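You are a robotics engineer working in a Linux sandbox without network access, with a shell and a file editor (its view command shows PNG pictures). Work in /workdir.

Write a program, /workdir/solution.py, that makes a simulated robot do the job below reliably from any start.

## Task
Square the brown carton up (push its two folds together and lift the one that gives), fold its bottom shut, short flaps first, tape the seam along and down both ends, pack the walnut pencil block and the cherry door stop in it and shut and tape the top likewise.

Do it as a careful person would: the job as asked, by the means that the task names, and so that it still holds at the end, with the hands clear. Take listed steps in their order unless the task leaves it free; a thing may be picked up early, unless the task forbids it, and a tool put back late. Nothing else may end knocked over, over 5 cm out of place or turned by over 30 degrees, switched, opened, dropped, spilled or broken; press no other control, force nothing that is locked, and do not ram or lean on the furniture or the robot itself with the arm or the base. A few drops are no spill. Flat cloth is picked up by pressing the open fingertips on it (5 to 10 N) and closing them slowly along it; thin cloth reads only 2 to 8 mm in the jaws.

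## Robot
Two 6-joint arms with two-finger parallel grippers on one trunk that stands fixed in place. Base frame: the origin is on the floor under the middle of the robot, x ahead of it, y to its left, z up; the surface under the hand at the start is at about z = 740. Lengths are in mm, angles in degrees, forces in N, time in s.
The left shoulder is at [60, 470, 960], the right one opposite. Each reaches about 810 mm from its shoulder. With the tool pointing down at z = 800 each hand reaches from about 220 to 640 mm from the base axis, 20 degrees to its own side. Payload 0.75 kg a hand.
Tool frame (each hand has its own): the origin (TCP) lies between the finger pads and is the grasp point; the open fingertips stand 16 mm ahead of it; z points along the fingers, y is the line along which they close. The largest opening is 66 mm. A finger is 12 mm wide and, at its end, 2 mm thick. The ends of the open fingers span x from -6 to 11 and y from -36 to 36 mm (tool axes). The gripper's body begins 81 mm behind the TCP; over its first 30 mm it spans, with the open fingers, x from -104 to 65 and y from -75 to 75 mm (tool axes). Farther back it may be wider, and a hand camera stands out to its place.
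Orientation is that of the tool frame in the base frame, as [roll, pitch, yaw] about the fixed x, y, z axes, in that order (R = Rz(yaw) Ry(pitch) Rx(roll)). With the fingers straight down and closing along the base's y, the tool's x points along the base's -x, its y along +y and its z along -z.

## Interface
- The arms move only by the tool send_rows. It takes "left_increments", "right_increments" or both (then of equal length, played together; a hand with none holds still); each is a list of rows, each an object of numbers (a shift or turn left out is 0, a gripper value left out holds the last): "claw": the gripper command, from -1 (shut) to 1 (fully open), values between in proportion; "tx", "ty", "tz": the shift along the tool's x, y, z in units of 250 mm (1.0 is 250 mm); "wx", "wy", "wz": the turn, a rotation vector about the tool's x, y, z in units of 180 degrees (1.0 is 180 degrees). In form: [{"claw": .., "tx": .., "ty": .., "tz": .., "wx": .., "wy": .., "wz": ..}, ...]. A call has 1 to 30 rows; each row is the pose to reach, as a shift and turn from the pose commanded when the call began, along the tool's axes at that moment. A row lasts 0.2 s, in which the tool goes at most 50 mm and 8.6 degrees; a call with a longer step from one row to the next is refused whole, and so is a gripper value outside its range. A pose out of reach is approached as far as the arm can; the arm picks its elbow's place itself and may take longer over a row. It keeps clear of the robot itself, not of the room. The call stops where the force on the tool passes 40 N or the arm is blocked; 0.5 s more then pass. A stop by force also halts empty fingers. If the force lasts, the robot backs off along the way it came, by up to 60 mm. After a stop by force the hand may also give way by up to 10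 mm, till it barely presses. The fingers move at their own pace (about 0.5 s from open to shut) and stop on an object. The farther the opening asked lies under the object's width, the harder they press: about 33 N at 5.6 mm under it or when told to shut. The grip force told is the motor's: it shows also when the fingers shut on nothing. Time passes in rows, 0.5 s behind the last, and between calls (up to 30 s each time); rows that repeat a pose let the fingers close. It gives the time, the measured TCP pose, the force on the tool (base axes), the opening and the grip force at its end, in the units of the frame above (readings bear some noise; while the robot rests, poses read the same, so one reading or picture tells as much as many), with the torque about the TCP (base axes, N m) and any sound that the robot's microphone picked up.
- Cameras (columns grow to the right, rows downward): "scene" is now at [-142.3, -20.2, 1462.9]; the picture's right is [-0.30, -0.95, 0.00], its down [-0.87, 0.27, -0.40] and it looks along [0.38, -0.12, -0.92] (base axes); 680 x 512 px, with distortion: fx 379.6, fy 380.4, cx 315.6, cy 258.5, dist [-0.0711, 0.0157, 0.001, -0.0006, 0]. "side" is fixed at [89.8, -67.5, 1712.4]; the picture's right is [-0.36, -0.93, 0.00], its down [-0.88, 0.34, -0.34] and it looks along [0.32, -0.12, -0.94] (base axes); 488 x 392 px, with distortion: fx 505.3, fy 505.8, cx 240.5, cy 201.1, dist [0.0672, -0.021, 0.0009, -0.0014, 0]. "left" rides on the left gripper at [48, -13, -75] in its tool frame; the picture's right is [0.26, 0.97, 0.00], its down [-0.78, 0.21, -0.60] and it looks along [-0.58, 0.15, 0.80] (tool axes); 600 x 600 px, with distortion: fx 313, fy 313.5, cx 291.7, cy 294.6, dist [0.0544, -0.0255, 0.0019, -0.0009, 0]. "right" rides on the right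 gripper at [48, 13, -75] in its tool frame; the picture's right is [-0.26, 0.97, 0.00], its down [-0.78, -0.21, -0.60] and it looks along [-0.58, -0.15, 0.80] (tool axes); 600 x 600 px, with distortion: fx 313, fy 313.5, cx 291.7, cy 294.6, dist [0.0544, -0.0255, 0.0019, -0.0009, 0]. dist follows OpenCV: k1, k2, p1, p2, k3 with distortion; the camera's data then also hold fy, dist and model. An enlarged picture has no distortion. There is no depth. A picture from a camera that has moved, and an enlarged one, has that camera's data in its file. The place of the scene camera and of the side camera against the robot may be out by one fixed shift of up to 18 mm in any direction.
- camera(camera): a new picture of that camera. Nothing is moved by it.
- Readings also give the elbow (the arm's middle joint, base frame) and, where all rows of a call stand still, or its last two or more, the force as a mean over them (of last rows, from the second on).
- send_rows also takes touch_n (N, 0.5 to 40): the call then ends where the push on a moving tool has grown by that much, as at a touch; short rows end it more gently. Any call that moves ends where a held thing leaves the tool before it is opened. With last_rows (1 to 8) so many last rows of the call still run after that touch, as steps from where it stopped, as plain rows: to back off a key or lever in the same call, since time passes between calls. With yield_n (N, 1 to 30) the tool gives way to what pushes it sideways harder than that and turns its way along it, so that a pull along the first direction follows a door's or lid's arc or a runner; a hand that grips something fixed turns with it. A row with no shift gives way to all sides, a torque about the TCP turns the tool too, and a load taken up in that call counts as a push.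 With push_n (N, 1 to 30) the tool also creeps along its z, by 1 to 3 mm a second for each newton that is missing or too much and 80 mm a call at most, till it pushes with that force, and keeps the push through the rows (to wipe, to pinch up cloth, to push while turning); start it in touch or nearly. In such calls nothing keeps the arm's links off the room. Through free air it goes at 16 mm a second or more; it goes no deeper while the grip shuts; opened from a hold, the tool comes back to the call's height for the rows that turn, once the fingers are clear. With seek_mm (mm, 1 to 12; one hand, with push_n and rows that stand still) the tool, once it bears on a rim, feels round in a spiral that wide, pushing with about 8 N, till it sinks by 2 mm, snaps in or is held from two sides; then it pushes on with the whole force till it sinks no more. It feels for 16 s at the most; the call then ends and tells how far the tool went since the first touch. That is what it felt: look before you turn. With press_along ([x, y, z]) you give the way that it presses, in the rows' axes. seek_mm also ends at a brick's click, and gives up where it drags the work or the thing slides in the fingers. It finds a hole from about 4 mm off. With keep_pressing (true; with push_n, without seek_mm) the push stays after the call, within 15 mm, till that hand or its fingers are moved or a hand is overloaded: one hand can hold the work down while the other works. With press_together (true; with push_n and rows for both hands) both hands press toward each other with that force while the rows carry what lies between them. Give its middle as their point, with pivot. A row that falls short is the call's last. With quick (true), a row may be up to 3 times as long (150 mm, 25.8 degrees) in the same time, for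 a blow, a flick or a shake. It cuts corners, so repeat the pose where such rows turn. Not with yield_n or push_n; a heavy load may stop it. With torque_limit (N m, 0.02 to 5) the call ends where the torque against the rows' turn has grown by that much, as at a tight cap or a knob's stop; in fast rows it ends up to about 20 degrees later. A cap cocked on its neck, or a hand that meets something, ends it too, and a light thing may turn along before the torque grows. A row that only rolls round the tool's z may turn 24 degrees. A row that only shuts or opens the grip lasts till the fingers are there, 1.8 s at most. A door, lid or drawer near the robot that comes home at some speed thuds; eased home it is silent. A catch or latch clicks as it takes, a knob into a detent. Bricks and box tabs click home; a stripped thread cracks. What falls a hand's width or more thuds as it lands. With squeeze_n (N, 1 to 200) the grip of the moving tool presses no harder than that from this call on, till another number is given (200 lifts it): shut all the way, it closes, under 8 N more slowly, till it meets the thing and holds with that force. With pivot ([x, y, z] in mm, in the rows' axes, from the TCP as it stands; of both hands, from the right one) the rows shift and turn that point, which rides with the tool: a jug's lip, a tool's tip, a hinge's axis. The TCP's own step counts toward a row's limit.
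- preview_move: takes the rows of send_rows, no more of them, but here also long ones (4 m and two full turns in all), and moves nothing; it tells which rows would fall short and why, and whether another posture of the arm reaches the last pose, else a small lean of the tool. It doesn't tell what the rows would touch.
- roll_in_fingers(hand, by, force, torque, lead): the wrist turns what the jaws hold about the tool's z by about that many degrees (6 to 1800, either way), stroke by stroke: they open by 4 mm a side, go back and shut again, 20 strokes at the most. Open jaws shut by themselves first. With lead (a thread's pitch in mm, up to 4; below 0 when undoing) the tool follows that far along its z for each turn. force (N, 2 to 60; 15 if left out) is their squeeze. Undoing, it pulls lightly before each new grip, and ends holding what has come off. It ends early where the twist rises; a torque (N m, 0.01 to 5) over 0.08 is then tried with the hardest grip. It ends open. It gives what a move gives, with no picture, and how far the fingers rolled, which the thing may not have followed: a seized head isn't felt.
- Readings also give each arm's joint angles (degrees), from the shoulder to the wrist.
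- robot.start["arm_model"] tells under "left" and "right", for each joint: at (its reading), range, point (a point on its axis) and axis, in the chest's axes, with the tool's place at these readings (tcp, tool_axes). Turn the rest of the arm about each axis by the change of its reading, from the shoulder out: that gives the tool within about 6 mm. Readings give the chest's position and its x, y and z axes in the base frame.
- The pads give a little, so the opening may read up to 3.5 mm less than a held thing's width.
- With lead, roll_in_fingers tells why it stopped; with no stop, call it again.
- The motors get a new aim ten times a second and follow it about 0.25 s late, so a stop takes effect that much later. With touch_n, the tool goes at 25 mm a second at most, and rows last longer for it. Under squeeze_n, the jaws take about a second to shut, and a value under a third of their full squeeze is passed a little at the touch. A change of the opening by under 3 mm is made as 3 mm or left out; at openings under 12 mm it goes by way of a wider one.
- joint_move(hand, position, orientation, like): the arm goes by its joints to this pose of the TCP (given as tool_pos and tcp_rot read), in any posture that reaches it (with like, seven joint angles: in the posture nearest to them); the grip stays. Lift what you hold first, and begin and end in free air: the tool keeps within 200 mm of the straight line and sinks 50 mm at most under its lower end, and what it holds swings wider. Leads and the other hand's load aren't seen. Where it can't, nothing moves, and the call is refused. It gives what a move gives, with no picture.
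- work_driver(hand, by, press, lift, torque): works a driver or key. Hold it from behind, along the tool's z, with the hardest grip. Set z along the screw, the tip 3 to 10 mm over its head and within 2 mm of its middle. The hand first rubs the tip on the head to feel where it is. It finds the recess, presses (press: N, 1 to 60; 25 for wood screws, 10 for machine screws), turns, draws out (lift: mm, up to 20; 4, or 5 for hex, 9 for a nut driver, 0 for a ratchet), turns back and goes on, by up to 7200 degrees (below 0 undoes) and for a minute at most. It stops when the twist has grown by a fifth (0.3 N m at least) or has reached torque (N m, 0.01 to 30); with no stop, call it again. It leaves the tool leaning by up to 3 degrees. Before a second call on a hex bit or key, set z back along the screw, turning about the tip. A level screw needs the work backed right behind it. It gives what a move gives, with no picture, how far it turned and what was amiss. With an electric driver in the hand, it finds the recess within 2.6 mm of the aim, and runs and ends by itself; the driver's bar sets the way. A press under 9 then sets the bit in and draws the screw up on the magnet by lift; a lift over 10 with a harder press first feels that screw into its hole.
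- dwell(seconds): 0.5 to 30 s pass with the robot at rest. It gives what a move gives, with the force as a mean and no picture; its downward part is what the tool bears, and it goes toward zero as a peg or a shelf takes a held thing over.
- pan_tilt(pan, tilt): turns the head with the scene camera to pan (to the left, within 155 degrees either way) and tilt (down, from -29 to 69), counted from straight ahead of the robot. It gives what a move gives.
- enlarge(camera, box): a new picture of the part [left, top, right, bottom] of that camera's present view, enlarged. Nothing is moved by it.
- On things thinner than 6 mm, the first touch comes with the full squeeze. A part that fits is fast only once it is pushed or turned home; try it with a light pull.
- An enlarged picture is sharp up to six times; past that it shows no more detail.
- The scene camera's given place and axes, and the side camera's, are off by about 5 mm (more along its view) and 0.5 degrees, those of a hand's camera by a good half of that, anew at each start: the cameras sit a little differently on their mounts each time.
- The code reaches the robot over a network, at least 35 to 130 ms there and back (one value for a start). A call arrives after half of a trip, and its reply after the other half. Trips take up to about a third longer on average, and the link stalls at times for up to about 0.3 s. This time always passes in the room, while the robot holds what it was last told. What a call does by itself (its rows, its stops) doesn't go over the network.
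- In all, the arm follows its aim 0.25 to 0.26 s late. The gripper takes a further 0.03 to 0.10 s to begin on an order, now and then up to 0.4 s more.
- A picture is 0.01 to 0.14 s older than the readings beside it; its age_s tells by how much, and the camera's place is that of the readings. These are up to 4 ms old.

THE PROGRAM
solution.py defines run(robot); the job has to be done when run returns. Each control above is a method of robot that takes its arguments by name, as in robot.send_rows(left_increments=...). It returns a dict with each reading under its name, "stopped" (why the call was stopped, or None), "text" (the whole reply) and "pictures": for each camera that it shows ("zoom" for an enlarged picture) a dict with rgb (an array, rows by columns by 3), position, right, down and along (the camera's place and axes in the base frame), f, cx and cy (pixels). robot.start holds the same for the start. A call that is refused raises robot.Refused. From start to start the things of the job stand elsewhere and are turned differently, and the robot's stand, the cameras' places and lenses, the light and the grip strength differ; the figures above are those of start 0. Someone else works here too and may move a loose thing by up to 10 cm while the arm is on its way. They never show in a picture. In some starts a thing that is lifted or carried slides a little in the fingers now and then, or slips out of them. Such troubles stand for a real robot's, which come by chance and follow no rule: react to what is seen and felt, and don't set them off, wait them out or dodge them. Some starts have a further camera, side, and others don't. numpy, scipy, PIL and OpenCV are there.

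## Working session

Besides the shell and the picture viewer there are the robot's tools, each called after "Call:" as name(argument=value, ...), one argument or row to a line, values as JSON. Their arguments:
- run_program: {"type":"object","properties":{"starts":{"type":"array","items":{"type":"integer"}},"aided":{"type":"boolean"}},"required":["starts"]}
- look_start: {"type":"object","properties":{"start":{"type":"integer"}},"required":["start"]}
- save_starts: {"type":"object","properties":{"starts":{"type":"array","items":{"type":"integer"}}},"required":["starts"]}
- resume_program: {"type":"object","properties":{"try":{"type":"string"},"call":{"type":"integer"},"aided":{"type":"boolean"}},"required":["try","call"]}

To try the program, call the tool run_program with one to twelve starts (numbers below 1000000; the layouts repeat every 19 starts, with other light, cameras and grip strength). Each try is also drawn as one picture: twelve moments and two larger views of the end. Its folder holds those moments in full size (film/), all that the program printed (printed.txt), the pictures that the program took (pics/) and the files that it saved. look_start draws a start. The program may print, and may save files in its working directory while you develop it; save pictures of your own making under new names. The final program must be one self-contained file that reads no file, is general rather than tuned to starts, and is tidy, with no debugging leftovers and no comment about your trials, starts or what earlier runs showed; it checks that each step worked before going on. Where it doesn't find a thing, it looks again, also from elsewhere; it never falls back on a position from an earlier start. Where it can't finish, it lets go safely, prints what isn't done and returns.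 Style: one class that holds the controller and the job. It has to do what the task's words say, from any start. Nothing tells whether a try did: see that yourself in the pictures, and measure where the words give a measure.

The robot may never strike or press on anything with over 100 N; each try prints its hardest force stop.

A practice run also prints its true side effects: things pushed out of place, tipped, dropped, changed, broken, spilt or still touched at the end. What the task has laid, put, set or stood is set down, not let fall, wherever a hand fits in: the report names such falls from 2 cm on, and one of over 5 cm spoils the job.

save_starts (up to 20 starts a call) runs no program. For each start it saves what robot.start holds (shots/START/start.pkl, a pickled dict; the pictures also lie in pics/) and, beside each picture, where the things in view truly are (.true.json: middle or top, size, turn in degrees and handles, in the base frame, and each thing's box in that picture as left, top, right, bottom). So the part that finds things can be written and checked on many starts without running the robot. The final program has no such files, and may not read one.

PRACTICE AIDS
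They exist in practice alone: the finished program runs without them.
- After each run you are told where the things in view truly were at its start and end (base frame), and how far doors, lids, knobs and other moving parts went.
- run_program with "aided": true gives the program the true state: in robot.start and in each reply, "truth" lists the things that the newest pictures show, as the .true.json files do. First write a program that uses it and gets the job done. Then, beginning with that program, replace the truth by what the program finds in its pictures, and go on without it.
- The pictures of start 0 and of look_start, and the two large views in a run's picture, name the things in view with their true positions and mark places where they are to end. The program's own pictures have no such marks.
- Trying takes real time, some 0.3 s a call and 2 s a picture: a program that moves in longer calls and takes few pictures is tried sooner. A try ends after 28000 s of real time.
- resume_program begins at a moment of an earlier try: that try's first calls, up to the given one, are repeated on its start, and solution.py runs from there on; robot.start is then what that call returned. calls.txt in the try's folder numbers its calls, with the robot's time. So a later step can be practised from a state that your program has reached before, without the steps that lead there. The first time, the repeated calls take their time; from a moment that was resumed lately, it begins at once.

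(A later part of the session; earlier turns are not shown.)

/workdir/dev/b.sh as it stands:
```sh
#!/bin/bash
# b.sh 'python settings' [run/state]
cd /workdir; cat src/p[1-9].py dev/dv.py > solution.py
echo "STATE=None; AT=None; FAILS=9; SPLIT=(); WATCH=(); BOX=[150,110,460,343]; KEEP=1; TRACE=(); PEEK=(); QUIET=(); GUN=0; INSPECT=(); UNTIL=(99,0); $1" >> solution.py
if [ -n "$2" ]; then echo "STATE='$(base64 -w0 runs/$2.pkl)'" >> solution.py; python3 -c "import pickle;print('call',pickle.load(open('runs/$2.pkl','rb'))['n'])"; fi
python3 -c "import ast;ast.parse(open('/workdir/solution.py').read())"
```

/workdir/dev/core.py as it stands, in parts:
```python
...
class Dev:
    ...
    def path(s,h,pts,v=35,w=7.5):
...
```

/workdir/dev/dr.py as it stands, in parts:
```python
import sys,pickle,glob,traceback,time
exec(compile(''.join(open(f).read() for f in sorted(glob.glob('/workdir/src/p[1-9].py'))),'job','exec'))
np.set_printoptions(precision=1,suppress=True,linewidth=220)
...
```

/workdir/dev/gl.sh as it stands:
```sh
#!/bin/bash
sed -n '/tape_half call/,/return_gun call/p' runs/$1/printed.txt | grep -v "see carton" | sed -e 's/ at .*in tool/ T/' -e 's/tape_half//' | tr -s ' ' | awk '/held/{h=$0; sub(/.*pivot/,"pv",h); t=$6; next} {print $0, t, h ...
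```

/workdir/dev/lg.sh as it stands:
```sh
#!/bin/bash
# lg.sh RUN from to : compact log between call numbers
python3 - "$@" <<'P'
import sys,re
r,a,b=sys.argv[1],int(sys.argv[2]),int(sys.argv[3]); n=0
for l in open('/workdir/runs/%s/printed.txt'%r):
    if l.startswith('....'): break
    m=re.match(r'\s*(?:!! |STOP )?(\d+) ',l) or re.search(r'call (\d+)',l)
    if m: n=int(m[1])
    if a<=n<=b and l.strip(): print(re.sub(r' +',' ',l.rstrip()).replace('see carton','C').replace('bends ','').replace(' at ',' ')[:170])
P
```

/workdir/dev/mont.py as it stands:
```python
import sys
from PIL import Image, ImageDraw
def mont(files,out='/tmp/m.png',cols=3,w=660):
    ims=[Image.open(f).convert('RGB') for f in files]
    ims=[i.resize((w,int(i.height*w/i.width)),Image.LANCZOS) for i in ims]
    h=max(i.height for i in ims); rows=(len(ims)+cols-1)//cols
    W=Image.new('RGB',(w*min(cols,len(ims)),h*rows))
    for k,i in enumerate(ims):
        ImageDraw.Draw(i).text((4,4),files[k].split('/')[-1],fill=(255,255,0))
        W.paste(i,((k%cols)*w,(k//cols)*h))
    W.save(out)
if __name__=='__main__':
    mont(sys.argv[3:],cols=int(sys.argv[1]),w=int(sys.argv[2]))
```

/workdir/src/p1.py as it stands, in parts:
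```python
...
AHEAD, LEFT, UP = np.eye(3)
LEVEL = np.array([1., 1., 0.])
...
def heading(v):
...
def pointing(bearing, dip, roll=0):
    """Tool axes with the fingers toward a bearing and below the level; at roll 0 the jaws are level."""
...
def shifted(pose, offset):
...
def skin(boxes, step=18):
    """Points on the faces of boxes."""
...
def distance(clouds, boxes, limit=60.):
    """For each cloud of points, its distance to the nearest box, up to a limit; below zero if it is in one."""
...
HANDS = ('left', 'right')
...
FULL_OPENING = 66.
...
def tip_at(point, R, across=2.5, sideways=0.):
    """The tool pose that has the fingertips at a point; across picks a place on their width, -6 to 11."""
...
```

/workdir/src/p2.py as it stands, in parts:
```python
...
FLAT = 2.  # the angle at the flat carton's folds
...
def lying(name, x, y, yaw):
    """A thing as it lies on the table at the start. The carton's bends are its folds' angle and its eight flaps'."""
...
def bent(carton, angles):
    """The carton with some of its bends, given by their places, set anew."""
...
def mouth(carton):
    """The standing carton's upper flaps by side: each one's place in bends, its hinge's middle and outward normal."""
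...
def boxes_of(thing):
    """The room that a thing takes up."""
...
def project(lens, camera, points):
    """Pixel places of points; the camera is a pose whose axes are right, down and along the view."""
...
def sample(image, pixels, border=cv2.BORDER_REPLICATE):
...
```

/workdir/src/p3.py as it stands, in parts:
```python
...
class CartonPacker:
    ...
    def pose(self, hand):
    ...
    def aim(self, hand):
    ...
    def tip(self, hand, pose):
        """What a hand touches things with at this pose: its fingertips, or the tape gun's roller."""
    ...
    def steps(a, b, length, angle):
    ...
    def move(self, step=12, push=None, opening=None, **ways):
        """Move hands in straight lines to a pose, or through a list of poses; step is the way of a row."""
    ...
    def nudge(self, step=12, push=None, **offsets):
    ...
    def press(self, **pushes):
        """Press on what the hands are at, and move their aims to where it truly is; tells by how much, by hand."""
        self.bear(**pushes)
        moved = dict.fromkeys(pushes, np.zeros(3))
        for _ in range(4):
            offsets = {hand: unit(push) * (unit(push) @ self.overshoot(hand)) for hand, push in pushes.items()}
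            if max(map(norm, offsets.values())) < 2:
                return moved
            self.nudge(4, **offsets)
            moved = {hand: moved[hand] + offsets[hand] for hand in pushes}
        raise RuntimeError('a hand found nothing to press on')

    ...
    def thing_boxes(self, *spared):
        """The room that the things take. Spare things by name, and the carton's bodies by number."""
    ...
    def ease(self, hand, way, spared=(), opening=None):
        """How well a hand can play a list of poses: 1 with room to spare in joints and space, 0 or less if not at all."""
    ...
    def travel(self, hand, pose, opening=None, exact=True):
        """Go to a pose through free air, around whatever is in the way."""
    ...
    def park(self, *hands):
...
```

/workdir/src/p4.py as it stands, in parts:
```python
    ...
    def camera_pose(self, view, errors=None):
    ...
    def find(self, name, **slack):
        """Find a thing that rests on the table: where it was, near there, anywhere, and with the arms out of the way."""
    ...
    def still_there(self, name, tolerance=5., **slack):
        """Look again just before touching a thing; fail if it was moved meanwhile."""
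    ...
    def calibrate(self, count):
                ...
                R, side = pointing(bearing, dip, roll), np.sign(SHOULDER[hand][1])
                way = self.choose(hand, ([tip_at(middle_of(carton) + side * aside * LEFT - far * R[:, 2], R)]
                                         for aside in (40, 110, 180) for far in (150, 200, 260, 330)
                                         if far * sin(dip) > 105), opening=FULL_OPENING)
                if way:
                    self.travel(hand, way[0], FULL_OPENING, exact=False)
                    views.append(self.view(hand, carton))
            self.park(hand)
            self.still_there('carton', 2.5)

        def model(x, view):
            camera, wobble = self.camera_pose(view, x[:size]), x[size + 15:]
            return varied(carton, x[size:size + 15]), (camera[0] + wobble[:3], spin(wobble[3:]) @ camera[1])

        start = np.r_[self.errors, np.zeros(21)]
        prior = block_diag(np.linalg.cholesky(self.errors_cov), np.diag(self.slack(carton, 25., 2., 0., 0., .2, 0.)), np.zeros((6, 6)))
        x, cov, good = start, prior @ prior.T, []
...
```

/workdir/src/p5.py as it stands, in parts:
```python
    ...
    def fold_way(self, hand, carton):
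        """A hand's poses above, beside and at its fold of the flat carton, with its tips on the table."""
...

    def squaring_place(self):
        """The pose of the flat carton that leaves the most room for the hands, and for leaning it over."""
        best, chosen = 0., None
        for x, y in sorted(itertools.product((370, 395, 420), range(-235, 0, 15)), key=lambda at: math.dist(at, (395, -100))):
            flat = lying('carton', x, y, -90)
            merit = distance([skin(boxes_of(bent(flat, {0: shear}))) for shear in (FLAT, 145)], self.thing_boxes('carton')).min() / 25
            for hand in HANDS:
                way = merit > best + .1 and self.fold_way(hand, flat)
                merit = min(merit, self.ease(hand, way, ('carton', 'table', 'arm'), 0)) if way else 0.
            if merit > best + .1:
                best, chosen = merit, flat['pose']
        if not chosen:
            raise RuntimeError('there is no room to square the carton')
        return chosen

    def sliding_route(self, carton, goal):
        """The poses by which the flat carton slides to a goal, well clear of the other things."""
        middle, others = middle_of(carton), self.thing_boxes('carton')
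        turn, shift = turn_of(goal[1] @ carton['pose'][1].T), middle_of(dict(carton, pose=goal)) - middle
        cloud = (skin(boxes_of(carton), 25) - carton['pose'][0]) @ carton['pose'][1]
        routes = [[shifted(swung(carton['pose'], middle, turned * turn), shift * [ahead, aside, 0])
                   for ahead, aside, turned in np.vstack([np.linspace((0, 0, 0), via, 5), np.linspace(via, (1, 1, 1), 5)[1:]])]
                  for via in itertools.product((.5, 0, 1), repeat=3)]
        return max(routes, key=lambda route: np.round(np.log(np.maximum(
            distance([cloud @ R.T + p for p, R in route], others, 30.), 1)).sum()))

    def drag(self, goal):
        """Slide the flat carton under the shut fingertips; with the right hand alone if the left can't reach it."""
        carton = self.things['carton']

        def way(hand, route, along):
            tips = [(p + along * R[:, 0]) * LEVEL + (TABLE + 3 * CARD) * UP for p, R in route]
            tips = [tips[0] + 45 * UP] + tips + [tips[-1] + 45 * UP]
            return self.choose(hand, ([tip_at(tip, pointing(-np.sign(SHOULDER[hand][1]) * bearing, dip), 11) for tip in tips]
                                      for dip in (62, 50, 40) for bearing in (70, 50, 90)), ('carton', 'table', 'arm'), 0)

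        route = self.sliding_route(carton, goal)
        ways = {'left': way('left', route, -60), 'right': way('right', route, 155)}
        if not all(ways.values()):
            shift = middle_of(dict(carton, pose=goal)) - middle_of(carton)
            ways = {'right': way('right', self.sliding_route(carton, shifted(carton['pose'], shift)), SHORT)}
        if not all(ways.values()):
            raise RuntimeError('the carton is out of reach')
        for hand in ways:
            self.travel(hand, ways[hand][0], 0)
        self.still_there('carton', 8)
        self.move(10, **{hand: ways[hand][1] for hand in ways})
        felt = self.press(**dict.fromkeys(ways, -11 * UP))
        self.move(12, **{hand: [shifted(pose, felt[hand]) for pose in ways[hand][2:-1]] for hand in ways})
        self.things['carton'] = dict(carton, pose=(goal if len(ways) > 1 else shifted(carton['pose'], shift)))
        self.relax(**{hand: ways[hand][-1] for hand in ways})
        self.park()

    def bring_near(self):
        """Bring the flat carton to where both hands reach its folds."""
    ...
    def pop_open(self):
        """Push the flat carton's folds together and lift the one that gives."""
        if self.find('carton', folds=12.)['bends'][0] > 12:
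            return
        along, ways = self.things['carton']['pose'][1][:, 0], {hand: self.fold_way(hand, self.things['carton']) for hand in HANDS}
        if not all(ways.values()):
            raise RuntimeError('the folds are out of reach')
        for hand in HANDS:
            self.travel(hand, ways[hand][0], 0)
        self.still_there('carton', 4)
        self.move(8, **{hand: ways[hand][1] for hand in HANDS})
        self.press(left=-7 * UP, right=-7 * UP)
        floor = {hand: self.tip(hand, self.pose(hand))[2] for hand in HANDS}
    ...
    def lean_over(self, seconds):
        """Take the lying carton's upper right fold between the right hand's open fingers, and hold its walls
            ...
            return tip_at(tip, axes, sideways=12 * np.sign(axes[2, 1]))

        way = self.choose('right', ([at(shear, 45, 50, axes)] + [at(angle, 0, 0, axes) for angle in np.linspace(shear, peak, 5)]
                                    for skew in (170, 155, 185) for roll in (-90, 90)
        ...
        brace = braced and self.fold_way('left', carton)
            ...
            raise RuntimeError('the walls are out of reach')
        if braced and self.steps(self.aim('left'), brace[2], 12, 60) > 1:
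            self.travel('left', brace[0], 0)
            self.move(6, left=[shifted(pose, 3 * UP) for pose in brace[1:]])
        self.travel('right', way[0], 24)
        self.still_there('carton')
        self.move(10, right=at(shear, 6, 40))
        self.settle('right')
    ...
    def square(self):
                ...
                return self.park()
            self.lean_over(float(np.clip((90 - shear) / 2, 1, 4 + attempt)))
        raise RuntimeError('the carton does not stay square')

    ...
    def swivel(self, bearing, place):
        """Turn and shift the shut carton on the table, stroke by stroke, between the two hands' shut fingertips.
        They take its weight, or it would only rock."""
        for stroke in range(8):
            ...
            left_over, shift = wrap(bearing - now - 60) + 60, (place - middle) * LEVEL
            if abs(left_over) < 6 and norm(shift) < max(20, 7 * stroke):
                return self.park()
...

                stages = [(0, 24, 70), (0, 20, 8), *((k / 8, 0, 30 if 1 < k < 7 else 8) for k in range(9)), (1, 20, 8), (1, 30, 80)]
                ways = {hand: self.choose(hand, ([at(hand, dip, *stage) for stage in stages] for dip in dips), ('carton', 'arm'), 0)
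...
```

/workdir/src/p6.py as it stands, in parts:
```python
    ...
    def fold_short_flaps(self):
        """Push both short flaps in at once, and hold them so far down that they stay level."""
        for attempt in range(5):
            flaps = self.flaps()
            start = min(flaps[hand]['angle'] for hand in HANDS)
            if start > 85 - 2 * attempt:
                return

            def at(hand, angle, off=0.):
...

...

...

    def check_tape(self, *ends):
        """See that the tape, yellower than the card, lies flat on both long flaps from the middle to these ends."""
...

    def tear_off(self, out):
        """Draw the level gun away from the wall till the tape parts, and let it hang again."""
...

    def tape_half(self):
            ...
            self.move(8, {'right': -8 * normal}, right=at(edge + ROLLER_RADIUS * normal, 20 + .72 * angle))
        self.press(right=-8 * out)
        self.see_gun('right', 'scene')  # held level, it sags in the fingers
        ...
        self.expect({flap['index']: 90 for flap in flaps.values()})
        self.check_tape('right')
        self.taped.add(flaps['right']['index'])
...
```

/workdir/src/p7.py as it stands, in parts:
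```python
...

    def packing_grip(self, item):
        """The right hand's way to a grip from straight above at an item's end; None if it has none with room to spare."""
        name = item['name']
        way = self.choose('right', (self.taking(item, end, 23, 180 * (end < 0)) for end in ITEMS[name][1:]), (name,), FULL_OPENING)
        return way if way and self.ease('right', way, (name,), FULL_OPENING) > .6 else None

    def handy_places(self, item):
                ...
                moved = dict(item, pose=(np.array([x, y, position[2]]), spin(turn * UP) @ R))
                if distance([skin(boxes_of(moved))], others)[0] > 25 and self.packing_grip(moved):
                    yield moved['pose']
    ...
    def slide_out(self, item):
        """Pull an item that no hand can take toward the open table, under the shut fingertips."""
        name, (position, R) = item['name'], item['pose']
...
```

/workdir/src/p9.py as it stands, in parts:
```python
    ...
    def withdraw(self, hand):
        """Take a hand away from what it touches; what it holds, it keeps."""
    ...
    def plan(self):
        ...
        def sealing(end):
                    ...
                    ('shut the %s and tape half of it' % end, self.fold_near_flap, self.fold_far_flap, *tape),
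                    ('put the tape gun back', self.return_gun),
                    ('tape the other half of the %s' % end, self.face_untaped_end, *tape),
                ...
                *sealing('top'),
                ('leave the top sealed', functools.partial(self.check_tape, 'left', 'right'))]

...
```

Call:
resume_program(
  try="088_start112",
  call=732,
  aided=true,
)

```text
start 112: the program ran to its end; ended at 1700 s after 42 calls; force stops 0; side effects: order gun is still touched; picture: runs/089_start112/film.png
truly, at the start (base frame, mm): brown carton middle [473.0, -161.0, 742.0], turned -96.0 degrees; walnut pencil block middle [560.0, 239.0, 759.0], turned 33.0 degrees; brown carton inside top [429.0, -156.0, 818.0], turned -96.0 degrees; cherry door stop middle [387.0, 183.0, 757.0], turned -175.0 degrees; brown carton front bottom flap middle [385.0, -152.0, 742.0], turned to 0.0 degrees (shut 90.0, open 0.0); brown carton left bottom flap middle [392.0, -122.0, 748.0], turned to 0.0 degrees (shut 90.0, open 0.0); brown carton back bottom flap middle [369.0, -301.0, 751.0], turned to 0.0 degrees (shut 90.0, open 0.0); brown carton left wall middle [477.0, -131.0, 748.0], turned to 2.0 degrees (shut 90.0, open 0.0); brown carton back wall middle [458.0, -310.0, 751.0], turned to 178.0 degrees (shut 90.0, open 0.0); brown carton left top flap middle [561.0, -140.0, 748.0], turned to 0.0 degrees (shut 90.0, open 0.0); brown carton front top flap middle [562.0, -171.0, 742.0], turned to 0.0 degrees (shut 90.0, open 0.0); brown carton back top flap middle [546.0, -320.0, 751.0], turned to 0.0 degrees (shut 90.0, open 0.0); red tape gun middle [446.0, -501.0, 769.0], turned -15.0 degrees; carton leaflet middle [760.0, -169.0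, 873.0], turned -87.0 degrees
truly, at the end (base frame, mm): brown carton middle [313.0, -154.0, 792.0], turned 88.0 degrees; red tape gun middle [390.0, -400.0, 959.0], turned 88.0 degrees; brown carton left top flap middle [387.0, -224.0, 839.0], turned to 90.0 degrees (shut 90.0, open 0.0); brown carton left wall middle [386.0, -262.0, 792.0], turned to 88.9 degrees (shut 90.0, open 0.0); brown carton front top flap middle [351.0, -155.0, 843.0], turned to 90.3 degrees (shut 90.0, open 0.0); brown carton back top flap middle [428.0, -155.0, 843.0], turned to 90.3 degrees (shut 90.0, open 0.0); brown carton back wall middle [466.0, -156.0, 792.0], turned to 91.1 degrees (shut 90.0, open 0.0); brown carton right top flap middle [392.0, -87.0, 839.0], turned to 90.0 degrees (shut 90.0, open 0.0); blue buffing cloth middle [651.0, 405.0, 758.0], its own corners [[542.0, 376.0, 741.0], [650.0, 402.0, 741.0], [771.0, 472.0, 741.0], [674.0, 341.0, 741.0]], 26% lying open; brown carton front bottom flap middle [351.0, -155.0, 742.0], turned to 90.0 degrees (shut 90.0, open 0.0); brown carton right wall middle [393.0, -48.0, 792.0], turned to 88.9 degrees (shut 90.0, open 0.0)
truly, parts that move: brown carton front bottom flap turns from 90 (shut) to 0 (open) degrees: 0 at the start, 0 to 90 on the way, 90 at the end; brown carton left bottom flap turns from 90 (shut) to 0 (open) degrees: 0 at the start, 0 to 89.7 on the way, 89.7 at the end; brown carton back bottom flap turns from 90 (shut) to 0 (open) degrees: 0 at the start, 0 to 90 on the way, 90 at the end; brown carton left wall turns from 90 (shut) to 0 (open) degrees: 2 at the start, 2 to 88.9 on the way, 88.9 at the end; brown carton back wall turns from 90 (shut) to 0 (open) degrees: 178 at the start, 91.1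 to 178 on the way, 91.1 at the end; brown carton left top flap turns from 90 (shut) to 0 (open) degrees: 0 at the start, 0 to 90 on the way, 90 at the end; brown carton front top flap turns from 90 (shut) to 0 (open) degrees: 0 at the start, 0 to 90.3 on the way, 90.3 at the end; brown carton back top flap turns from 90 (shut) to 0 (open) degrees: 0 at the start, 0 to 90.3 on the way, 90.3 at the end
-7,-2] w22.9 
    760 tape_half:28 R[389,-278,796] o[2,1,0] F[-2,-5,-2] w22.9 
    761 heard: snap, rip
    761 tape_half:28 R[390,-278,792] o[3,1,0] F[-2,-6,-1] w22.9 
    762 tape_half:28 R[390,-278,788] o[3,1,0] F[-1,-5,-2] w22.9 
    763 tape_half:28 R[390,-278,783] o[3,1,-1] F[-1,-5,-2] w22.9 
    764 heard: rip
    764 tape_half:28 R[391,-278,779] o[4,1,-1] F[-2,-6,-2] w22.9 
    765 tape_half:28 R[391,-278,775] o[4,1,-1] F[-2,-6,-2] w22.9 
    766 tear_off:3 R[389,-278,771] o[1,0,-5] F[-1,0,-2] w22.9 
    767 heard: snap
    767 tear_off:3 R[387,-402,770] o[1,2,-6] F[-2,3,-2] w22.9 
    768 tear_off:8 R[387,-405,808] o[1,-1,2] F[0,0,-6] w22.9 
    769 tape_half:30 L[389,-78,852] o[1,2,0] F[-3,3,3] w65.5 
    770 tape_half:30 L[389,-79,922] o[1,1,0] F[0,0,-2] w65.5 
  773 see carton 0.70 at [388,-155,793] yaw 88 bends [89,90,90,91,90,90,90,90,90] true [89,90,90,90,?,90,90,90,90] err [-1,1,1] [-2,0,0]
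== 15_0 return_gun call 774 t 1700 cpu 6



............................................................................................................................................................................................................................................................................................................................................................................................................................................................................................................................................................................................................................................................................................................................................................................................................................................................................................................................................................................................................................................................................................................................................................................................................................................................................................................................................................................................................................................................................................................................................................

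== end at (15, 0) call 774 t 1700
```

```bash
cd /workdir; python3 dev/mont.py 2 620 runs/088_start112/v0722s.jpg runs/088_start112/v0784s.jpg; sed -n '/tape_half call/,/return_gun call/p' runs/089_start112/printed.txt | grep -v "see carton" | tr -s ' ' | cut -c1-110 | tail -32
```

```text
 746 heard: rip, rip, rip
 746 tape_half:20 R[384,-241,856] o[-3,0,0] F[4,3,4] w21.8 
 747 heard: rip
 747 tape_half:21 R[382,-267,853] o[-5,-9,-3] F[1,1,-3] w21.8 
 748 tape_half:24 R[380,-271,849] o[-7,-4,-7] F[3,1,-3] w21.8 
 749 tape_half:24 R[378,-269,848] o[-9,2,-5] F[0,0,-3] w21.9 
 750 tape_half:24 R[379,-266,846] o[-8,7,-3] F[-3,0,-4] w22.6 
 751 heard: rip
 751 tape_half:24 R[384,-270,843] o[-2,4,-3] F[-2,-3,-3] w22.9 
 752 tape_half:25 R[384,-269,843] o[-3,4,-2] F[-2,-2,-4] w22.9 
 753 tape_half:25 R[387,-269,843] o[1,1,-2] F[2,-9,-7] w22.9 
 755 held 0.67 at [389,-405,893] yaw 90 err [1,-2,-1] 0 tilt 90/89 in tool [12,6,102] [6,-82,-4] pivot 98 acro
 756 tape_half:28 R[389,-279,812] o[2,0,0] F[-1,-7,-2] w22.9 
 757 tape_half:28 R[389,-279,809] o[2,0,1] F[-2,-8,-1] w22.9 
 758 tape_half:28 R[390,-279,805] o[3,0,1] F[-2,-4,-2] w22.9 
 759 heard: rip
 759 tape_half:28 R[389,-278,800] o[2,1,0] F[-1,-7,-2] w22.9 
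 760 tape_half:28 R[389,-278,796] o[2,1,0] F[-2,-5,-2] w22.9 
 761 heard: snap, rip
 761 tape_half:28 R[390,-278,792] o[3,1,0] F[-2,-6,-1] w22.9 
 762 tape_half:28 R[390,-278,788] o[3,1,0] F[-1,-5,-2] w22.9 
 763 tape_half:28 R[390,-278,783] o[3,1,-1] F[-1,-5,-2] w22.9 
 764 heard: rip
 764 tape_half:28 R[391,-278,779] o[4,1,-1] F[-2,-6,-2] w22.9 
 765 tape_half:28 R[391,-278,775] o[4,1,-1] F[-2,-6,-2] w22.9 
 766 tear_off:3 R[389,-278,771] o[1,0,-5] F[-1,0,-2] w22.9 
 767 heard: snap
 767 tear_off:3 R[387,-402,770] o[1,2,-6] F[-2,3,-2] w22.9 
 768 tear_off:8 R[387,-405,808] o[1,-1,2] F[0,0,-6] w22.9 
 769 tape_half:30 L[389,-78,852] o[1,2,0] F[-3,3,3] w65.5 
 770 tape_half:30 L[389,-79,922] o[1,1,0] F[0,0,-2] w65.5 
== 15_0 return_gun call 774 t 1700 cpu 6
```

View /tmp/m.png

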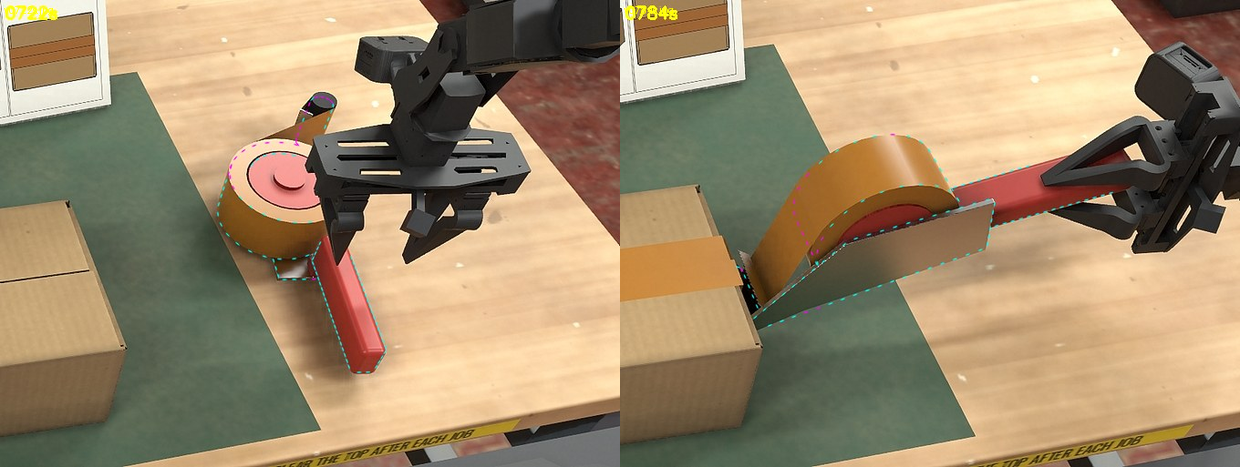

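```bash
cd /workdir; python3 dev/mont.py 2 450 runs/088_start112/v0790r.jpg runs/088_start112/v0793r.jpg
```

```text
(no output)
```

View /tmp/m.png

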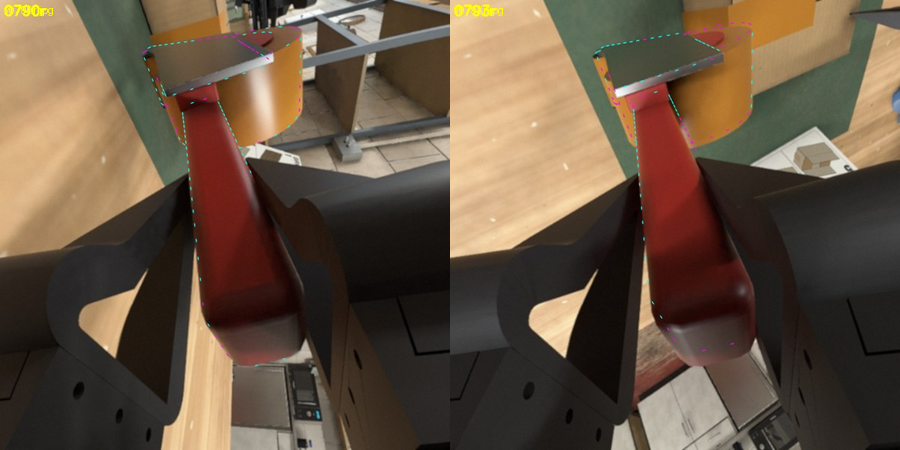

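```bash
cd /workdir; dev/b.sh "FAILS=0; TRACE=('tape_half',); GUN=1; INSPECT=('right',); UNTIL=(15,1)" 084_start113/s_14_4
```

```text
call 888
```

Call:
resume_program(
  try="084_start113",
  call=888,
  aided=true,
)

```text
start 113: the program ran to its end; ended at 1975 s after 78 calls; force stops 0; side effects: none; picture: runs/090_start113/film.png
truly, at the start (base frame, mm): brown carton middle [405.0, -165.0, 742.0], turned -94.0 degrees; walnut pencil block middle [480.0, 151.0, 759.0], turned -35.0 degrees; brown carton inside top [360.0, -162.0, 818.0], turned -94.0 degrees; cherry door stop middle [310.0, 54.0, 757.0], turned 175.0 degrees; brown carton left wall middle [407.0, -135.0, 748.0], turned to 2.0 degrees (shut 90.0, open 0.0); brown carton left bottom flap middle [322.0, -129.0, 748.0], turned to 0.0 degrees (shut 90.0, open 0.0); brown carton front bottom flap middle [316.0, -159.0, 742.0], turned to 0.0 degrees (shut 90.0, open 0.0); brown carton back wall middle [395.0, -314.0, 751.0], turned to 178.0 degrees (shut 90.0, open 0.0); brown carton back bottom flap middle [306.0, -308.0, 751.0], turned to 0.0 degrees (shut 90.0, open 0.0); brown carton left top flap middle [492.0, -140.0, 748.0], turned to 0.0 degrees (shut 90.0, open 0.0); brown carton front top flap middle [494.0, -171.0, 742.0], turned to 0.0 degrees (shut 90.0, open 0.0); brown carton back top flap middle [484.0, -320.0, 751.0], turned to 0.0 degrees (shut 90.0, open 0.0); carton leaflet middle [695.0, -230.0, 873.0], turned -90.0 degrees
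truly, at the end (base frame, mm): brown carton middle [321.0, -162.0, 792.0], turned 89.0 degrees; walnut pencil block middle [411.0, -214.0, 769.0], turned 11.0 degrees; brown carton inside top [397.0, -162.0, 748.0], turned 89.0 degrees; cherry door stop middle [402.0, -140.0, 763.0], turned 175.0 degrees; red tape gun middle [420.0, -564.0, 769.0], turned 4.0 degrees; blue buffing cloth middle [601.0, 305.0, 758.0], its own corners [[492.0, 276.0, 741.0], [600.0, 302.0, 741.0], [721.0, 372.0, 741.0], [624.0, 241.0, 741.0]], 26% lying open; brown carton left wall middle [397.0, -267.0, 792.0], turned to 88.5 degrees (shut 90.0, open 0.0); brown carton left top flap middle [396.0, -229.0, 839.0], turned to 90.0 degrees (shut 90.0, open 0.0)
truly, parts that move: brown carton left wall turns from 90 (shut) to 0 (open) degrees: 2 at the start, 2 to 135 on the way, 88.5 at the end; brown carton left bottom flap turns from 90 (shut) to 0 (open) degrees: 0 at the start, 0 to 137 on the way, 89.7 at the end; brown carton front bottom flap turns from 90 (shut) to 0 (open) degrees: 0 at the start, -1.6 to 90.3 on the way, 90 at the end; brown carton back wall turns from 90 (shut) to 0 (open) degrees: 178 at the start, 45 to 178 on the way, 91.5 at the end; brown carton back bottom flap turns from 90 (shut) to 0 (open) degrees: 0 at the start, -13.1 to 90.4 on the way, 90 at the end; brown carton left top flap turns from 90 (shut) to 0 (open) degrees: 0 at the start, 0 to 128 on the way, 90 at the end; brown carton front top flap turns from 90 (shut) to 0 (open) degrees: 0 at the start, 0 to 90.3 on the way, 90.3 at the end; brown carton back top flap turns from 90 (shut) to 0 (open) degrees: 0 at the start, -13.8 to 90.3 on the way, 90.3 at the end
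-10 dip 70 roller [403,-404,817]
    940 tear_off:8 R[404,-404,817] o[4,0,-1] F[1,0,-6] w22.9 
  943 held 0.63 at [400,-405,968] yaw 87 err [-5,5,0] -1 tilt 88/89 in tool [-5,7,104] [6,-88,-4] pivot 92 across -10 dip 70 roller [403,-405,818]
    943 tape_half:29 L[392,-82,849] o[1,0,1] F[-3,4,3] w66.0 
  946 held 0.61 at [400,-405,969] yaw 87 err [-6,5,0] -1 tilt 88/89 in tool [-5,7,104] [6,-88,-4] pivot 92 across -10 dip 70 roller [404,-405,820]
    946 tape_half:29 L[391,-83,920] o[0,-1,1] F[1,0,-2] w66.0 
  949 see carton 0.69 at [392,-157,793] yaw 89 bends [88,90,90,91,90,90,90,90,90] true [88,90,90,90,?,90,90,90,90] err [-5,3,1] [-6,3,1]
== 15_0 return_gun call 950 t 1937 cpu 40
  952 held 0.63 at [401,-405,971] yaw 86 err [-5,5,0] -1 tilt 88/89 in tool [-5,7,104] [6,-88,-4] pivot 92 across -10 dip 70 roller [405,-405,821]
  961 see tape gun 0.74 at [416,-558,768] yaw 4 err [-4,6,-1] 0 tilt 0/0
== 16_0 face_untaped_end call 961 t 1959 cpu 42



............................................................................................................................................................................................................................................................................................................................................................................................................................................................................................................................................................................................................................................................................................................................................................................................................................................................................................................................................................................................................................................................................................................................................................................................................................................................................................................................................................................................................................................................................................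................................................................

== end at (16, 0) call 966 t 1975
```

```bash
cd /workdir; dev/gl.sh 090_start113 | head -32; ls runs/090_start113/wall*
```

```text
== 14_4 call 888 t 1840 cpu 2  
 899 :15 R[394,-146,873] o[2,1,0] F[0,0,-2] w21.7  [2,-88,1] pv 91 across -10 dip 69 roller [396,-147,873]
 902 :17 R[393,-146,857] o[1,1,1] F[4,2,-2] w21.7  [3,-88,2] pv 92 across -12 dip 69 roller [393,-146,858]
 903 heard: rip  
 905 :18 R[394,-147,858] o[2,0,1] F[3,3,3] w21.7  [3,-87,2] pv 92 across -11 dip 69 roller [392,-148,858]
 906 heard: rip, rip, rip  
 908 :20 R[393,-244,857] o[0,-1,1] F[4,2,5] w21.7  [2,-89,2] pv 91 across -9 dip 69 roller [396,-240,857]
 909 heard: rip  
 911 :21 R[395,-260,857] o[1,-1,0] F[4,2,4] w21.7  [0,-88,1] pv 92 across -10 dip 68 roller [396,-254,859]
 914 :24 R[391,-275,847] o[-4,-6,-8] F[-1,0,-3] w21.7  [2,-88,1] pv 91 across -9 dip 56 roller [391,-276,846]
 917 :24 R[390,-273,846] o[-4,0,-7] F[0,-1,-3] w22.0  [3,-88,-1] pv 91 across -9 dip 40 roller [392,-278,839]
 920 :24 R[392,-271,845] o[-2,5,-4] F[-3,0,-3] w22.6  [5,-88,-3] pv 92 across -10 dip 24 roller [394,-278,826]
 921 heard: rip  
 923 :24 R[396,-275,842] o[2,1,-4] F[-3,-3,-3] w22.9  [6,-88,-4] pv 91 across -10 dip 11 roller [399,-279,818]
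 926 :25 R[397,-275,842] o[3,1,-3] F[-4,-2,-4] w22.9  [6,-88,-4] pv 91 across -10 dip 11 roller [400,-279,818]
 929 heard: rip, snap, rip [6,-88,-4] pv 91 across -10 dip 11 roller [400,-279,818]
 931 :27 R[402,-278,787] o[5,1,-1] F[-1,-4,-2] w22.9  [6,-88,-4] pv 92 across -10 dip 10 roller [401,-279,787]
 934 tear_off:3 R[403,-279,782] o[6,0,-6] F[0,1,-3] w22.9  [6,-88,-4] pv 92 across -11 dip 11 roller [403,-280,782]
 935 heard: snap  
 937 tear_off:3 R[405,-404,782] o[5,0,-5] F[-3,2,-4] w22.9  [7,-88,-4] pv 91 across -9 dip 12 roller [405,-405,779]
 940 tear_off:8 R[404,-404,817] o[4,0,-1] F[1,0,-6] w22.9  [6,-88,-4] pv 92 across -10 dip 70 roller [403,-404,817]
 943 :29 L[392,-82,849] o[1,0,1] F[-3,4,3] w66.0  [6,-88,-4] pv 92 across -10 dip 70 roller [403,-405,818]
 946 :29 L[391,-83,920] o[0,-1,1] F[1,0,-2] w66.0  [6,-88,-4] pv 92 across -10 dip 70 roller [404,-405,820]
== 15_0 return_gun call 950 t 1937 cpu 40  
runs/090_start113/wall0964.jpg
```

```bash
cd /workdir; cat > /tmp/ed.py <<'P'
def sub(f,a,b):
    f='/workdir/src/'+f+'.py'; s=open(f).read(); assert s.count(a)==1,(f,a,s.count(a)); open(f,'w').write(s.replace(a,b))
def cut(f,a,b,new):
    f='/workdir/src/'+f+'.py'; s=open(f).read(); i=s.index(a); j=s.index(b,i) if b else len(s); open(f,'w').write(s[:i]+new+s[j:])
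P
python3 - <<'P'
import sys; sys.path.insert(0,'/tmp')
from ed import *
cut('p6',"    def check_tape(self","    def tear_off(",'''    def shows_tape(self, view, line, across):
        """Whether the tape, yellower than the card, lies along a line of points and not beside it."""
        points = line + np.outer((-9, 9, -50, 50), across)[:, None]
        yellow = sample(view['log'], project(view['lens'], self.camera_pose(view), points))[..., 2]
        yellow = yellow > np.median(yellow[2:]) + .15
        return yellow[:2].mean() > .85 and yellow[2:].mean() < .2

    def check_seam(self, *ends):
        """See that the tape lies flat on both long flaps from the middle to these ends."""
        flaps = mouth(self.find('carton', flaps=0.))
        view, middle = self.view('scene', self.things['carton']), (flaps['near']['hinge'] + flaps['far']['hinge']) / 2
        if not all(self.shows_tape(view, middle + np.outer(np.arange(0, 96, 5), flaps[end]['out']), flaps['far']['out']) for end in ends):
            raise RuntimeError('the tape does not hold the seam')

    def tail_holds(self):
        """Look with the right hand's camera whether the tape goes down the right end wall."""
        flaps = mouth(self.find('carton', flaps=0.))
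        edge, out = flaps['right']['hinge'], flaps['right']['out']
        for dip, far in ((55, 40), (62, 75)):
            self.travel('right', tip_at(edge + far * out + 50 * UP, pointing(heading(-out), dip)), FULL_OPENING, False)
            if self.shows_tape(self.view('right'), edge - np.outer(np.arange(4, 37, 4), UP), flaps['far']['out']):
                return True
        return False

    def mend_tail(self):
        """Tape the right half again if the tape doesn't go down the wall."""
        if not self.tail_holds():
            for step in (self.shut_long_flaps, self.take_gun, self.tape_half, self.return_gun):
                step()
            if not self.tail_holds():
                raise RuntimeError('the tape does not go down the end')
        self.park()

''')
sub('p6',"self.check_tape('right')","self.check_seam('right')")
sub('p6',"self.press(right=-8 * out)","self.press(right=-11 * out)")
sub('p9',"self.check_tape, 'left'","self.check_seam, 'left'")
s=open('/workdir/src/p9.py').read().replace("('put the tape gun back', self.return_gun)","('put the gun back and check the tape', self.return_gun, self.mend_tail)"); open('/workdir/src/p9.py','w').write(s)
# swivel
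sub('p5',"(k / 8, 0, 30 if 1 < k < 7 else 8)","(k / 8, 0, 8)")
sub('p5',"max(20, 7 * stroke)","max(20, 11 * stroke)")
sub('p5','''fingertips.
        They take its weight, or it would only rock."""''','''fingertips."""''')
# drag
sub('p5','''        self.things['carton'] = dict(carton, pose=(goal if''','''        for _ in range(2):  # the soft arms trail behind
            self.nudge(6, **{hand: np.clip(self.tip(hand, ways[hand][-2]) - self.tip(hand, self.pose(hand)), -15, 15) * LEVEL for hand in ways})
        self.things['carton'] = dict(carton, pose=(goal if''')
cut('p5',"    def squaring_place(self)","    def sliding_route(",'''    def squaring_ease(self, flat, least=0.):
        """How much room a flat carton has for the hands and for leaning over, up to 1; 0 if no more than the least."""
        merit = distance([skin(boxes_of(bent(flat, {0: shear}))) for shear in (FLAT, 145)], self.thing_boxes('carton')).min() / 25
        for hand in HANDS:
            way = merit > least and self.fold_way(hand, flat)
            merit = min(merit, self.ease(hand, way, ('carton', 'table', 'arm'), 0)) if way else 0.
        return merit if merit > least else 0.

    def squaring_place(self):
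        """The best pose for the flat carton."""
        best, chosen = 0., None
        for x, y in sorted(itertools.product((370, 395, 420), range(-235, 0, 15)), key=lambda at: math.dist(at, (395, -100))):
            flat = lying('carton', x, y, -90)
            merit = self.squaring_ease(flat, best + .1)
            if merit:
                best, chosen = merit, flat['pose']
        if not chosen:
            raise RuntimeError('there is no room to square the carton')
        return chosen

''')
sub('p5','''        for _ in range(4):
            if self.steps(self.find('carton', shift=12., turn=6.)['pose'], goal, 15, 5) == 1:
                return
''','''        for attempt in range(5):
            carton = self.find('carton', shift=12., turn=6.)
            off = self.steps(carton['pose'], goal, 15, 5)
            if off == 1 or off == 2 and attempt > 1 and self.squaring_ease(carton, .5):
                return
''')
sub('p5','''        along, ways = self.things['carton']['pose'][1][:, 0], {hand: self.fold_way''','''        if not self.squaring_ease(self.things['carton'], .1):
            self.bring_near()
        along, ways = self.things['carton']['pose'][1][:, 0], {hand: self.fold_way''')
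sub('p5','''        if braced and self.steps(self.aim('left'), brace[2], 12, 60) > 1:
            self.travel('left', brace[0], 0)
            self.move(6, left=[shifted(pose, 3 * UP) for pose in brace[1:]])
        self.travel('right', way[0], 24)
        self.still_there('carton')
''','''        fetched = braced and self.steps(self.aim('left'), brace[2], 12, 60) > 1
        if fetched:
            self.withdraw('left')
            self.travel('left', brace[0], 0)
        self.travel('right', way[0], 24)
        self.still_there('carton')
        if fetched:
            self.move(6, left=[shifted(pose, 3 * UP) for pose in brace[1:]])
''')
sub('p5','''            self.lean_over(float''','''            if shear < 12:
                raise RuntimeError('the carton has fallen flat')
            self.lean_over(float''')
sub('p4',"self.still_there('carton', 2.5)","self.still_there('carton', 4.)")
# packing place
sub('p7',"def packing_grip(self, item):","def packing_grip(self, item, least=.5):")
sub('p7',"None if it has none with room to spare.","None if it has none with such ease.")
sub('p7',"FULL_OPENING) > .6 else None","FULL_OPENING) > least else None")
sub('p7',"and self.packing_grip(moved):","and self.packing_grip(moved, .85):")
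P
cat dev/pt.py; grep -n "check_tape\|squaring_place" dev/*.py | head; dev/lg.sh 084_start111 0 40 | head -20
```

```text
# perception test on saved starts: pt.py 'names' 
exec(open('/workdir/dev/st.py').read())
import json,os
from PIL import Image
TRUE={'carton':'brown carton','pencil block':'walnut pencil block','door stop':'cherry door stop','tape gun':'red tape gun','leaflet':'carton leaflet'}
class Still:
    Refused=KeyError
    def __init__(s,n,run=None):
        s.start=pickle.load(open(f'/workdir/shots/{n}/start.pkl','rb'))
    def camera(s,camera): return s.start
def case(n):
    d=CartonPacker(Still(n)); v=d.view('scene'); v['rgb']=d.reading['pictures']['scene']['rgb']
    T={t['name']:t for t in json.load(open(f'/workdir/shots/{n}/pics/000_scene.true.json'))['things']}
    return d,v,T
def rcase(r,tr):
    f=sorted(glob.glob('/workdir/runs/%s/pics/*_scene.png'%r))[2]; p=json.load(open(f[:-3]+'json')); p['rgb']=np.array(Image.open(f).convert('RGB'))
    rob=Still(0); st=pickle.load(open('/workdir/runs/%s/s_1_0.pkl'%r,'rb'))['reading'] if os.path.exists('/workdir/runs/%s/s_1_0.pkl'%r) else pickle.load(open('/workdir/runs/%s/s_0_0b.pkl'%r,'rb'))['reading']
    rob.start=dict(st,pictures={'scene':p}); d=CartonPacker(rob); v=d.view('scene'); v['rgb']=p['rgb']
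    return d,v,tr
def cases():
    for n in sorted(map(int,os.listdir('/workdir/shots'))): yield (n,)+case(n)
    for r in sorted(glob.glob('/workdir/runs/0[89]*')+glob.glob('/workdir/runs/1*')):
        if not os.path.exists(r+'/s_0_0.pkl'): continue
        r=r.split('/')[-1]; n=int(r.split('start')[1]); lay=LAY[n%19]
        yield (r,)+rcase(r,{TRUE[k]:dict(centre=[*v[:2],TABLE+RESTING_HEIGHT[k]],yaw=v[2]) for k,v in lay.items()})
def test(name,d,v,T):
    t=T.get(TRUE[name])
    if not t: return None
    true=lying(name,*t['centre'][:2],t['yaw']); pts=np.vstack(corners_of(true)); cam=d.camera_pose(v); px=project(v['lens'],cam,pts)
    if shadowed(skin(boxes_of(true)),cam[0],v['screens']).mean()>.12 or (px<0).any() or (px>[680,512]).any(): return None
    place,reach,turns=SEARCH[name]; out=[]
    for g in likely_places(v,cam,lying(name,*place),reach,turns):
        th,m=d.fitted([v],g,d.slack(g,9.,5.,2.)); ok=math.dist(th['pose'][0][:2],t['centre'][:2])<38 and abs(wrap(heading(th['pose'][1][:,0])-t['yaw'],180 if name=='pencil block' else 360))<8
        out.append((m,ok,th))
    return out
if __name__=='__main__':
    FLIP=1; exec(sys.argv[2] if len(sys.argv)>2 else '')
    C=list(cases())
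    for name in eval(sys.argv[1]):
        G=[];B=[];bad=[]
        for n,d,v,T in C:
            out=test(name,d,v,T)
            if out is None: continue
            g=max([m for m,ok,_ in out if ok],default=0); b=max([(m,ii(th['pose'][0][:2])) for m,ok,th in out if not ok and (FLIP or math.dist(th['pose'][0][:2],T[TRUE[name]]['centre'][:2])>70)],default=(0,''))
            G.append(g);B.append(b[0])
            if g<max(b[0]+.05,LEAST_MATCH[name]+.05) or not FLIP and b[0]>LEAST_MATCH[name]: bad.append('%s %.2f/%.2f%s'%(n,g,*b))
        print(name,len(G),'true',(np.percentile(G,[0,10,50,90])*100).round(),'false',(np.percentile(B,[50,90,100])*100).round(),'; '.join(bad))
dev/dr.py:18:    def check_tape(s,*a): pass
== 0_0 survey call 0 t 0 cpu 0
 6 search leaflet FAIL
 9 search leaflet FAIL
 12 search leaflet FAIL
!! 15 0_0 the leaflet is not to be seen survey:1088 find:1031 [?,?,0,?,?,?,?,?,?]
== 0_0 survey call 19 t 46 cpu 2
 22 search leaflet FAIL
 25 search leaflet 0.94 [797,-283,877] yaw -94
 26 see leaflet 0.90 [806,-284,871] yaw -93
 27 search carton 0.85 [531,-395,747] yaw -91 [2,0,0,0,0,0,0,0,0] true [2,0,0,0,?,?,0,?,?] err [12,17,1] [13,17,1]
 28 C 0.72 [532,-399,746] yaw -91 [2,0,0,0,0,0,0,0,0] true [2,0,0,0,0,?,0,?,?] err [13,13,-1] [14,13,0]
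 29 search tape gun 0.66 [501,-658,767] yaw -2 err [12,15,-2] 0 tilt 0/0
 30 see tape gun 0.63 [502,-659,768] yaw -2 err [13,14,-1] 0 tilt 0/0
 31 search pencil block 0.75 [594,61,759] yaw 7 err [15,16,0] -3 tilt 0/0
 32 see pencil block 0.91 [593,62,759] yaw 11 err [14,17,0] 0 tilt 0/0
 33 search door stop 0.82 [422,89,757] yaw -91 err [14,18,0] 0 tilt 0/0
 34 see door stop 0.89 [421,88,757] yaw -91 err [13,17,0] 0 tilt 0/0
== 1_0 calibrate call 34 t 50 cpu 5
 35 C 0.73 [532,-399,746] yaw -91 [2,0,0,0,0,0,0,0,0] true [2,0,0,0,0,?,0,?,?] err [13,13,-1] [14,13,0]
```

```bash
cd /workdir; cat dev/dr.py; cat dev/st.py; nproc
```

```text
import sys,pickle,glob,traceback,time
exec(compile(''.join(open(f).read() for f in sorted(glob.glob('/workdir/src/p[1-9].py'))),'job','exec'))
np.set_printoptions(precision=1,suppress=True,linewidth=220)
LAY=pickle.load(open('/workdir/dev/lay.pkl','rb'))
def ii(v): return str(np.rint(np.asarray(v,float)).astype(int).tolist()).replace(' ','')
class Rob:
    Refused=KeyError
    def __init__(s,n): s.start={k:v for k,v in pickle.load(open(f'/workdir/shots/{n}/start.pkl','rb')).items() if k!='pictures'}
    def __getattr__(s,k): return lambda **a:dict(stopped=None,text='heard: rip snap')
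class Dry(CartonPacker):
    def __init__(s,n): super().__init__(Rob(n)); s.lay=LAY[n]; s.worst={}; s.rows=0; s.log=[]
    def view(s,*a): return None
    def see(s,name,*a,**k): return True
    def find(s,name,**k):
        if name not in s.things: s.things[name]=lying(name,*s.lay[name])
        return s.things[name]
    def calibrate(s,c): pass
    def check_tape(s,*a): pass
    def lies_inside(s,name):
        c=s.things['carton']; m=middle_of(c)*LEVEL+TABLE*UP; s.travel('right', tip_at(m + 215 * UP, pointing(heading(mouth(c)['far']['out']), 105)), FULL_OPENING, False); s.things[name]=lying(name,m[0],m[1]+25,0); return True
    def search(s,g,*a,**k): s.things[g[0]['name']]=g[0]; return True
    def see_gun(s,*c):
        name,pose=s.held['right']; p=s.gun_pivot()
        s.held['right']=name,swung(pose,PADS,(50 if p<10 else min(40,90-p) if p<86 else 0)*LEFT); s.call('dwell')
    def pick(s,h,name,*a): s.target=name; super().pick(h,name,*a); s.log.append('%s%s'%(h[0],name[0]))
    def grasp(s,h,a,b): s.grip(**{h:0.}); s.reading[h+'_gripper_width']=(a+b)/2
    def follow(s,tracks,push=None,opening=None):
        s.opening.update(opening or {}); f=sys._getframe(1)
        while f.f_code.co_name in('move','nudge','bear','grip','relax','press','grasp','travel','park'): f=f.f_back
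        key='%s:%d'%(f.f_code.co_name,f.f_lineno-f.f_code.co_firstlineno); N=max(map(len,tracks.values())); s.rows+=N+3
        for k in sorted(set(list(range(0,N,2))+[N-1])):
            for h,t in tracks.items():
                s.goal[h]=t[min(k,len(t)-1)]; s.reading[h+'_joint angles']=np.insert(s.goal[h],2,0)
                if not s.held[h] and h in(opening or {}): s.reading[h+'_gripper_width']=s.opening[h]
            s.call('dwell')
            for h in tracks:
                q=[s.goal[h]]; m=dict(joint=leeway(q[0]),pitch=q[0][4]-4)
                m['arm']=s.clearances(h,q,s.arm_boxes(HANDS[h=='left']))[0]/2
                m['things']=s.clearances(h,q,[BASE_PLATE]+s.thing_boxes('carton',s.holds(h),getattr(s,'target',None)))[0]/2
                body=hand_skin(h,round(s.opening[h])); body=body[body[:,2]<-30]; p,R=s.pose(h)
                m['body']=distance([body@R.T+p],[TABLE_TOP]+(boxes_of(s.things['carton']) if 'carton' in s.things and CART else []))[0]/2
                for kk,v in m.items():
                    v=v*2 if kk in('arm','things','body') else v
                    if v<(LIM*2 if kk in('arm','things','body') else LIM): s.worst[(key,h[0],kk)]=min(v,s.worst.get((key,h[0],kk),99))
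        s.push.update(push or {})
CART=0; LIM=5
if __name__=='__main__':
    exec(sys.argv[2] if len(sys.argv)>2 else '')
    allw={}
    for n in eval(sys.argv[1]):
        d=Dry(n); t0=time.time(); out=[]
        try:
            for words,*steps in d.plan():
                for st in steps:
                    st(); nm=getattr(st,'func',st).__name__
                    if nm in('bring_near','stand_up','roll_over'): out.append(ii(middle_of(d.things['carton'])[:2]))
        except RuntimeError as e:
            tb=traceback.extract_tb(e.__traceback__); out.append('FAIL %s %s'%(e,['%s:%d'%(t.name,t.lineno) for t in tb[1:]]))
        print(n,'%.0fs rows %d'%(time.time()-t0,d.rows),*out,*[l for l in d.log if l!='rt'])
        for k,v in d.worst.items(): allw.setdefault(k,[]).append((round(v),n))
    for k,v in allw.items(): print(*k,len(v),sorted(v)[:4])
exec(open('/workdir/dev/dr.py').read().split("CART=0; LIM=5")[0]); CART=0; LIM=5
def load(p,n=10):
    d=Dry(n); d.__dict__.update(pickle.load(open('/workdir/runs/%s.pkl'%p,'rb'))); return d
def why(d,hand,way,spared=(),opening=None):
    Q=[d.joints_for(hand,p) for p in way]
    if any(q is None for q in Q): return 'far'
    t=d.tracks({hand:way[:1]+way},35)
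    if not t: return 'no track leeway %d jump %d'%(min(map(leeway,Q)),np.abs(np.diff(Q,axis=0)).max())
    t=np.array(t[hand]); m=np.minimum(t-JOINT_RANGE[0],JOINT_RANGE[1]-t).min(0)
    return 'lee %s room %d'%(ii(m),d.clearances(hand,t,d.obstacles(hand,spared),opening).min())
2
```

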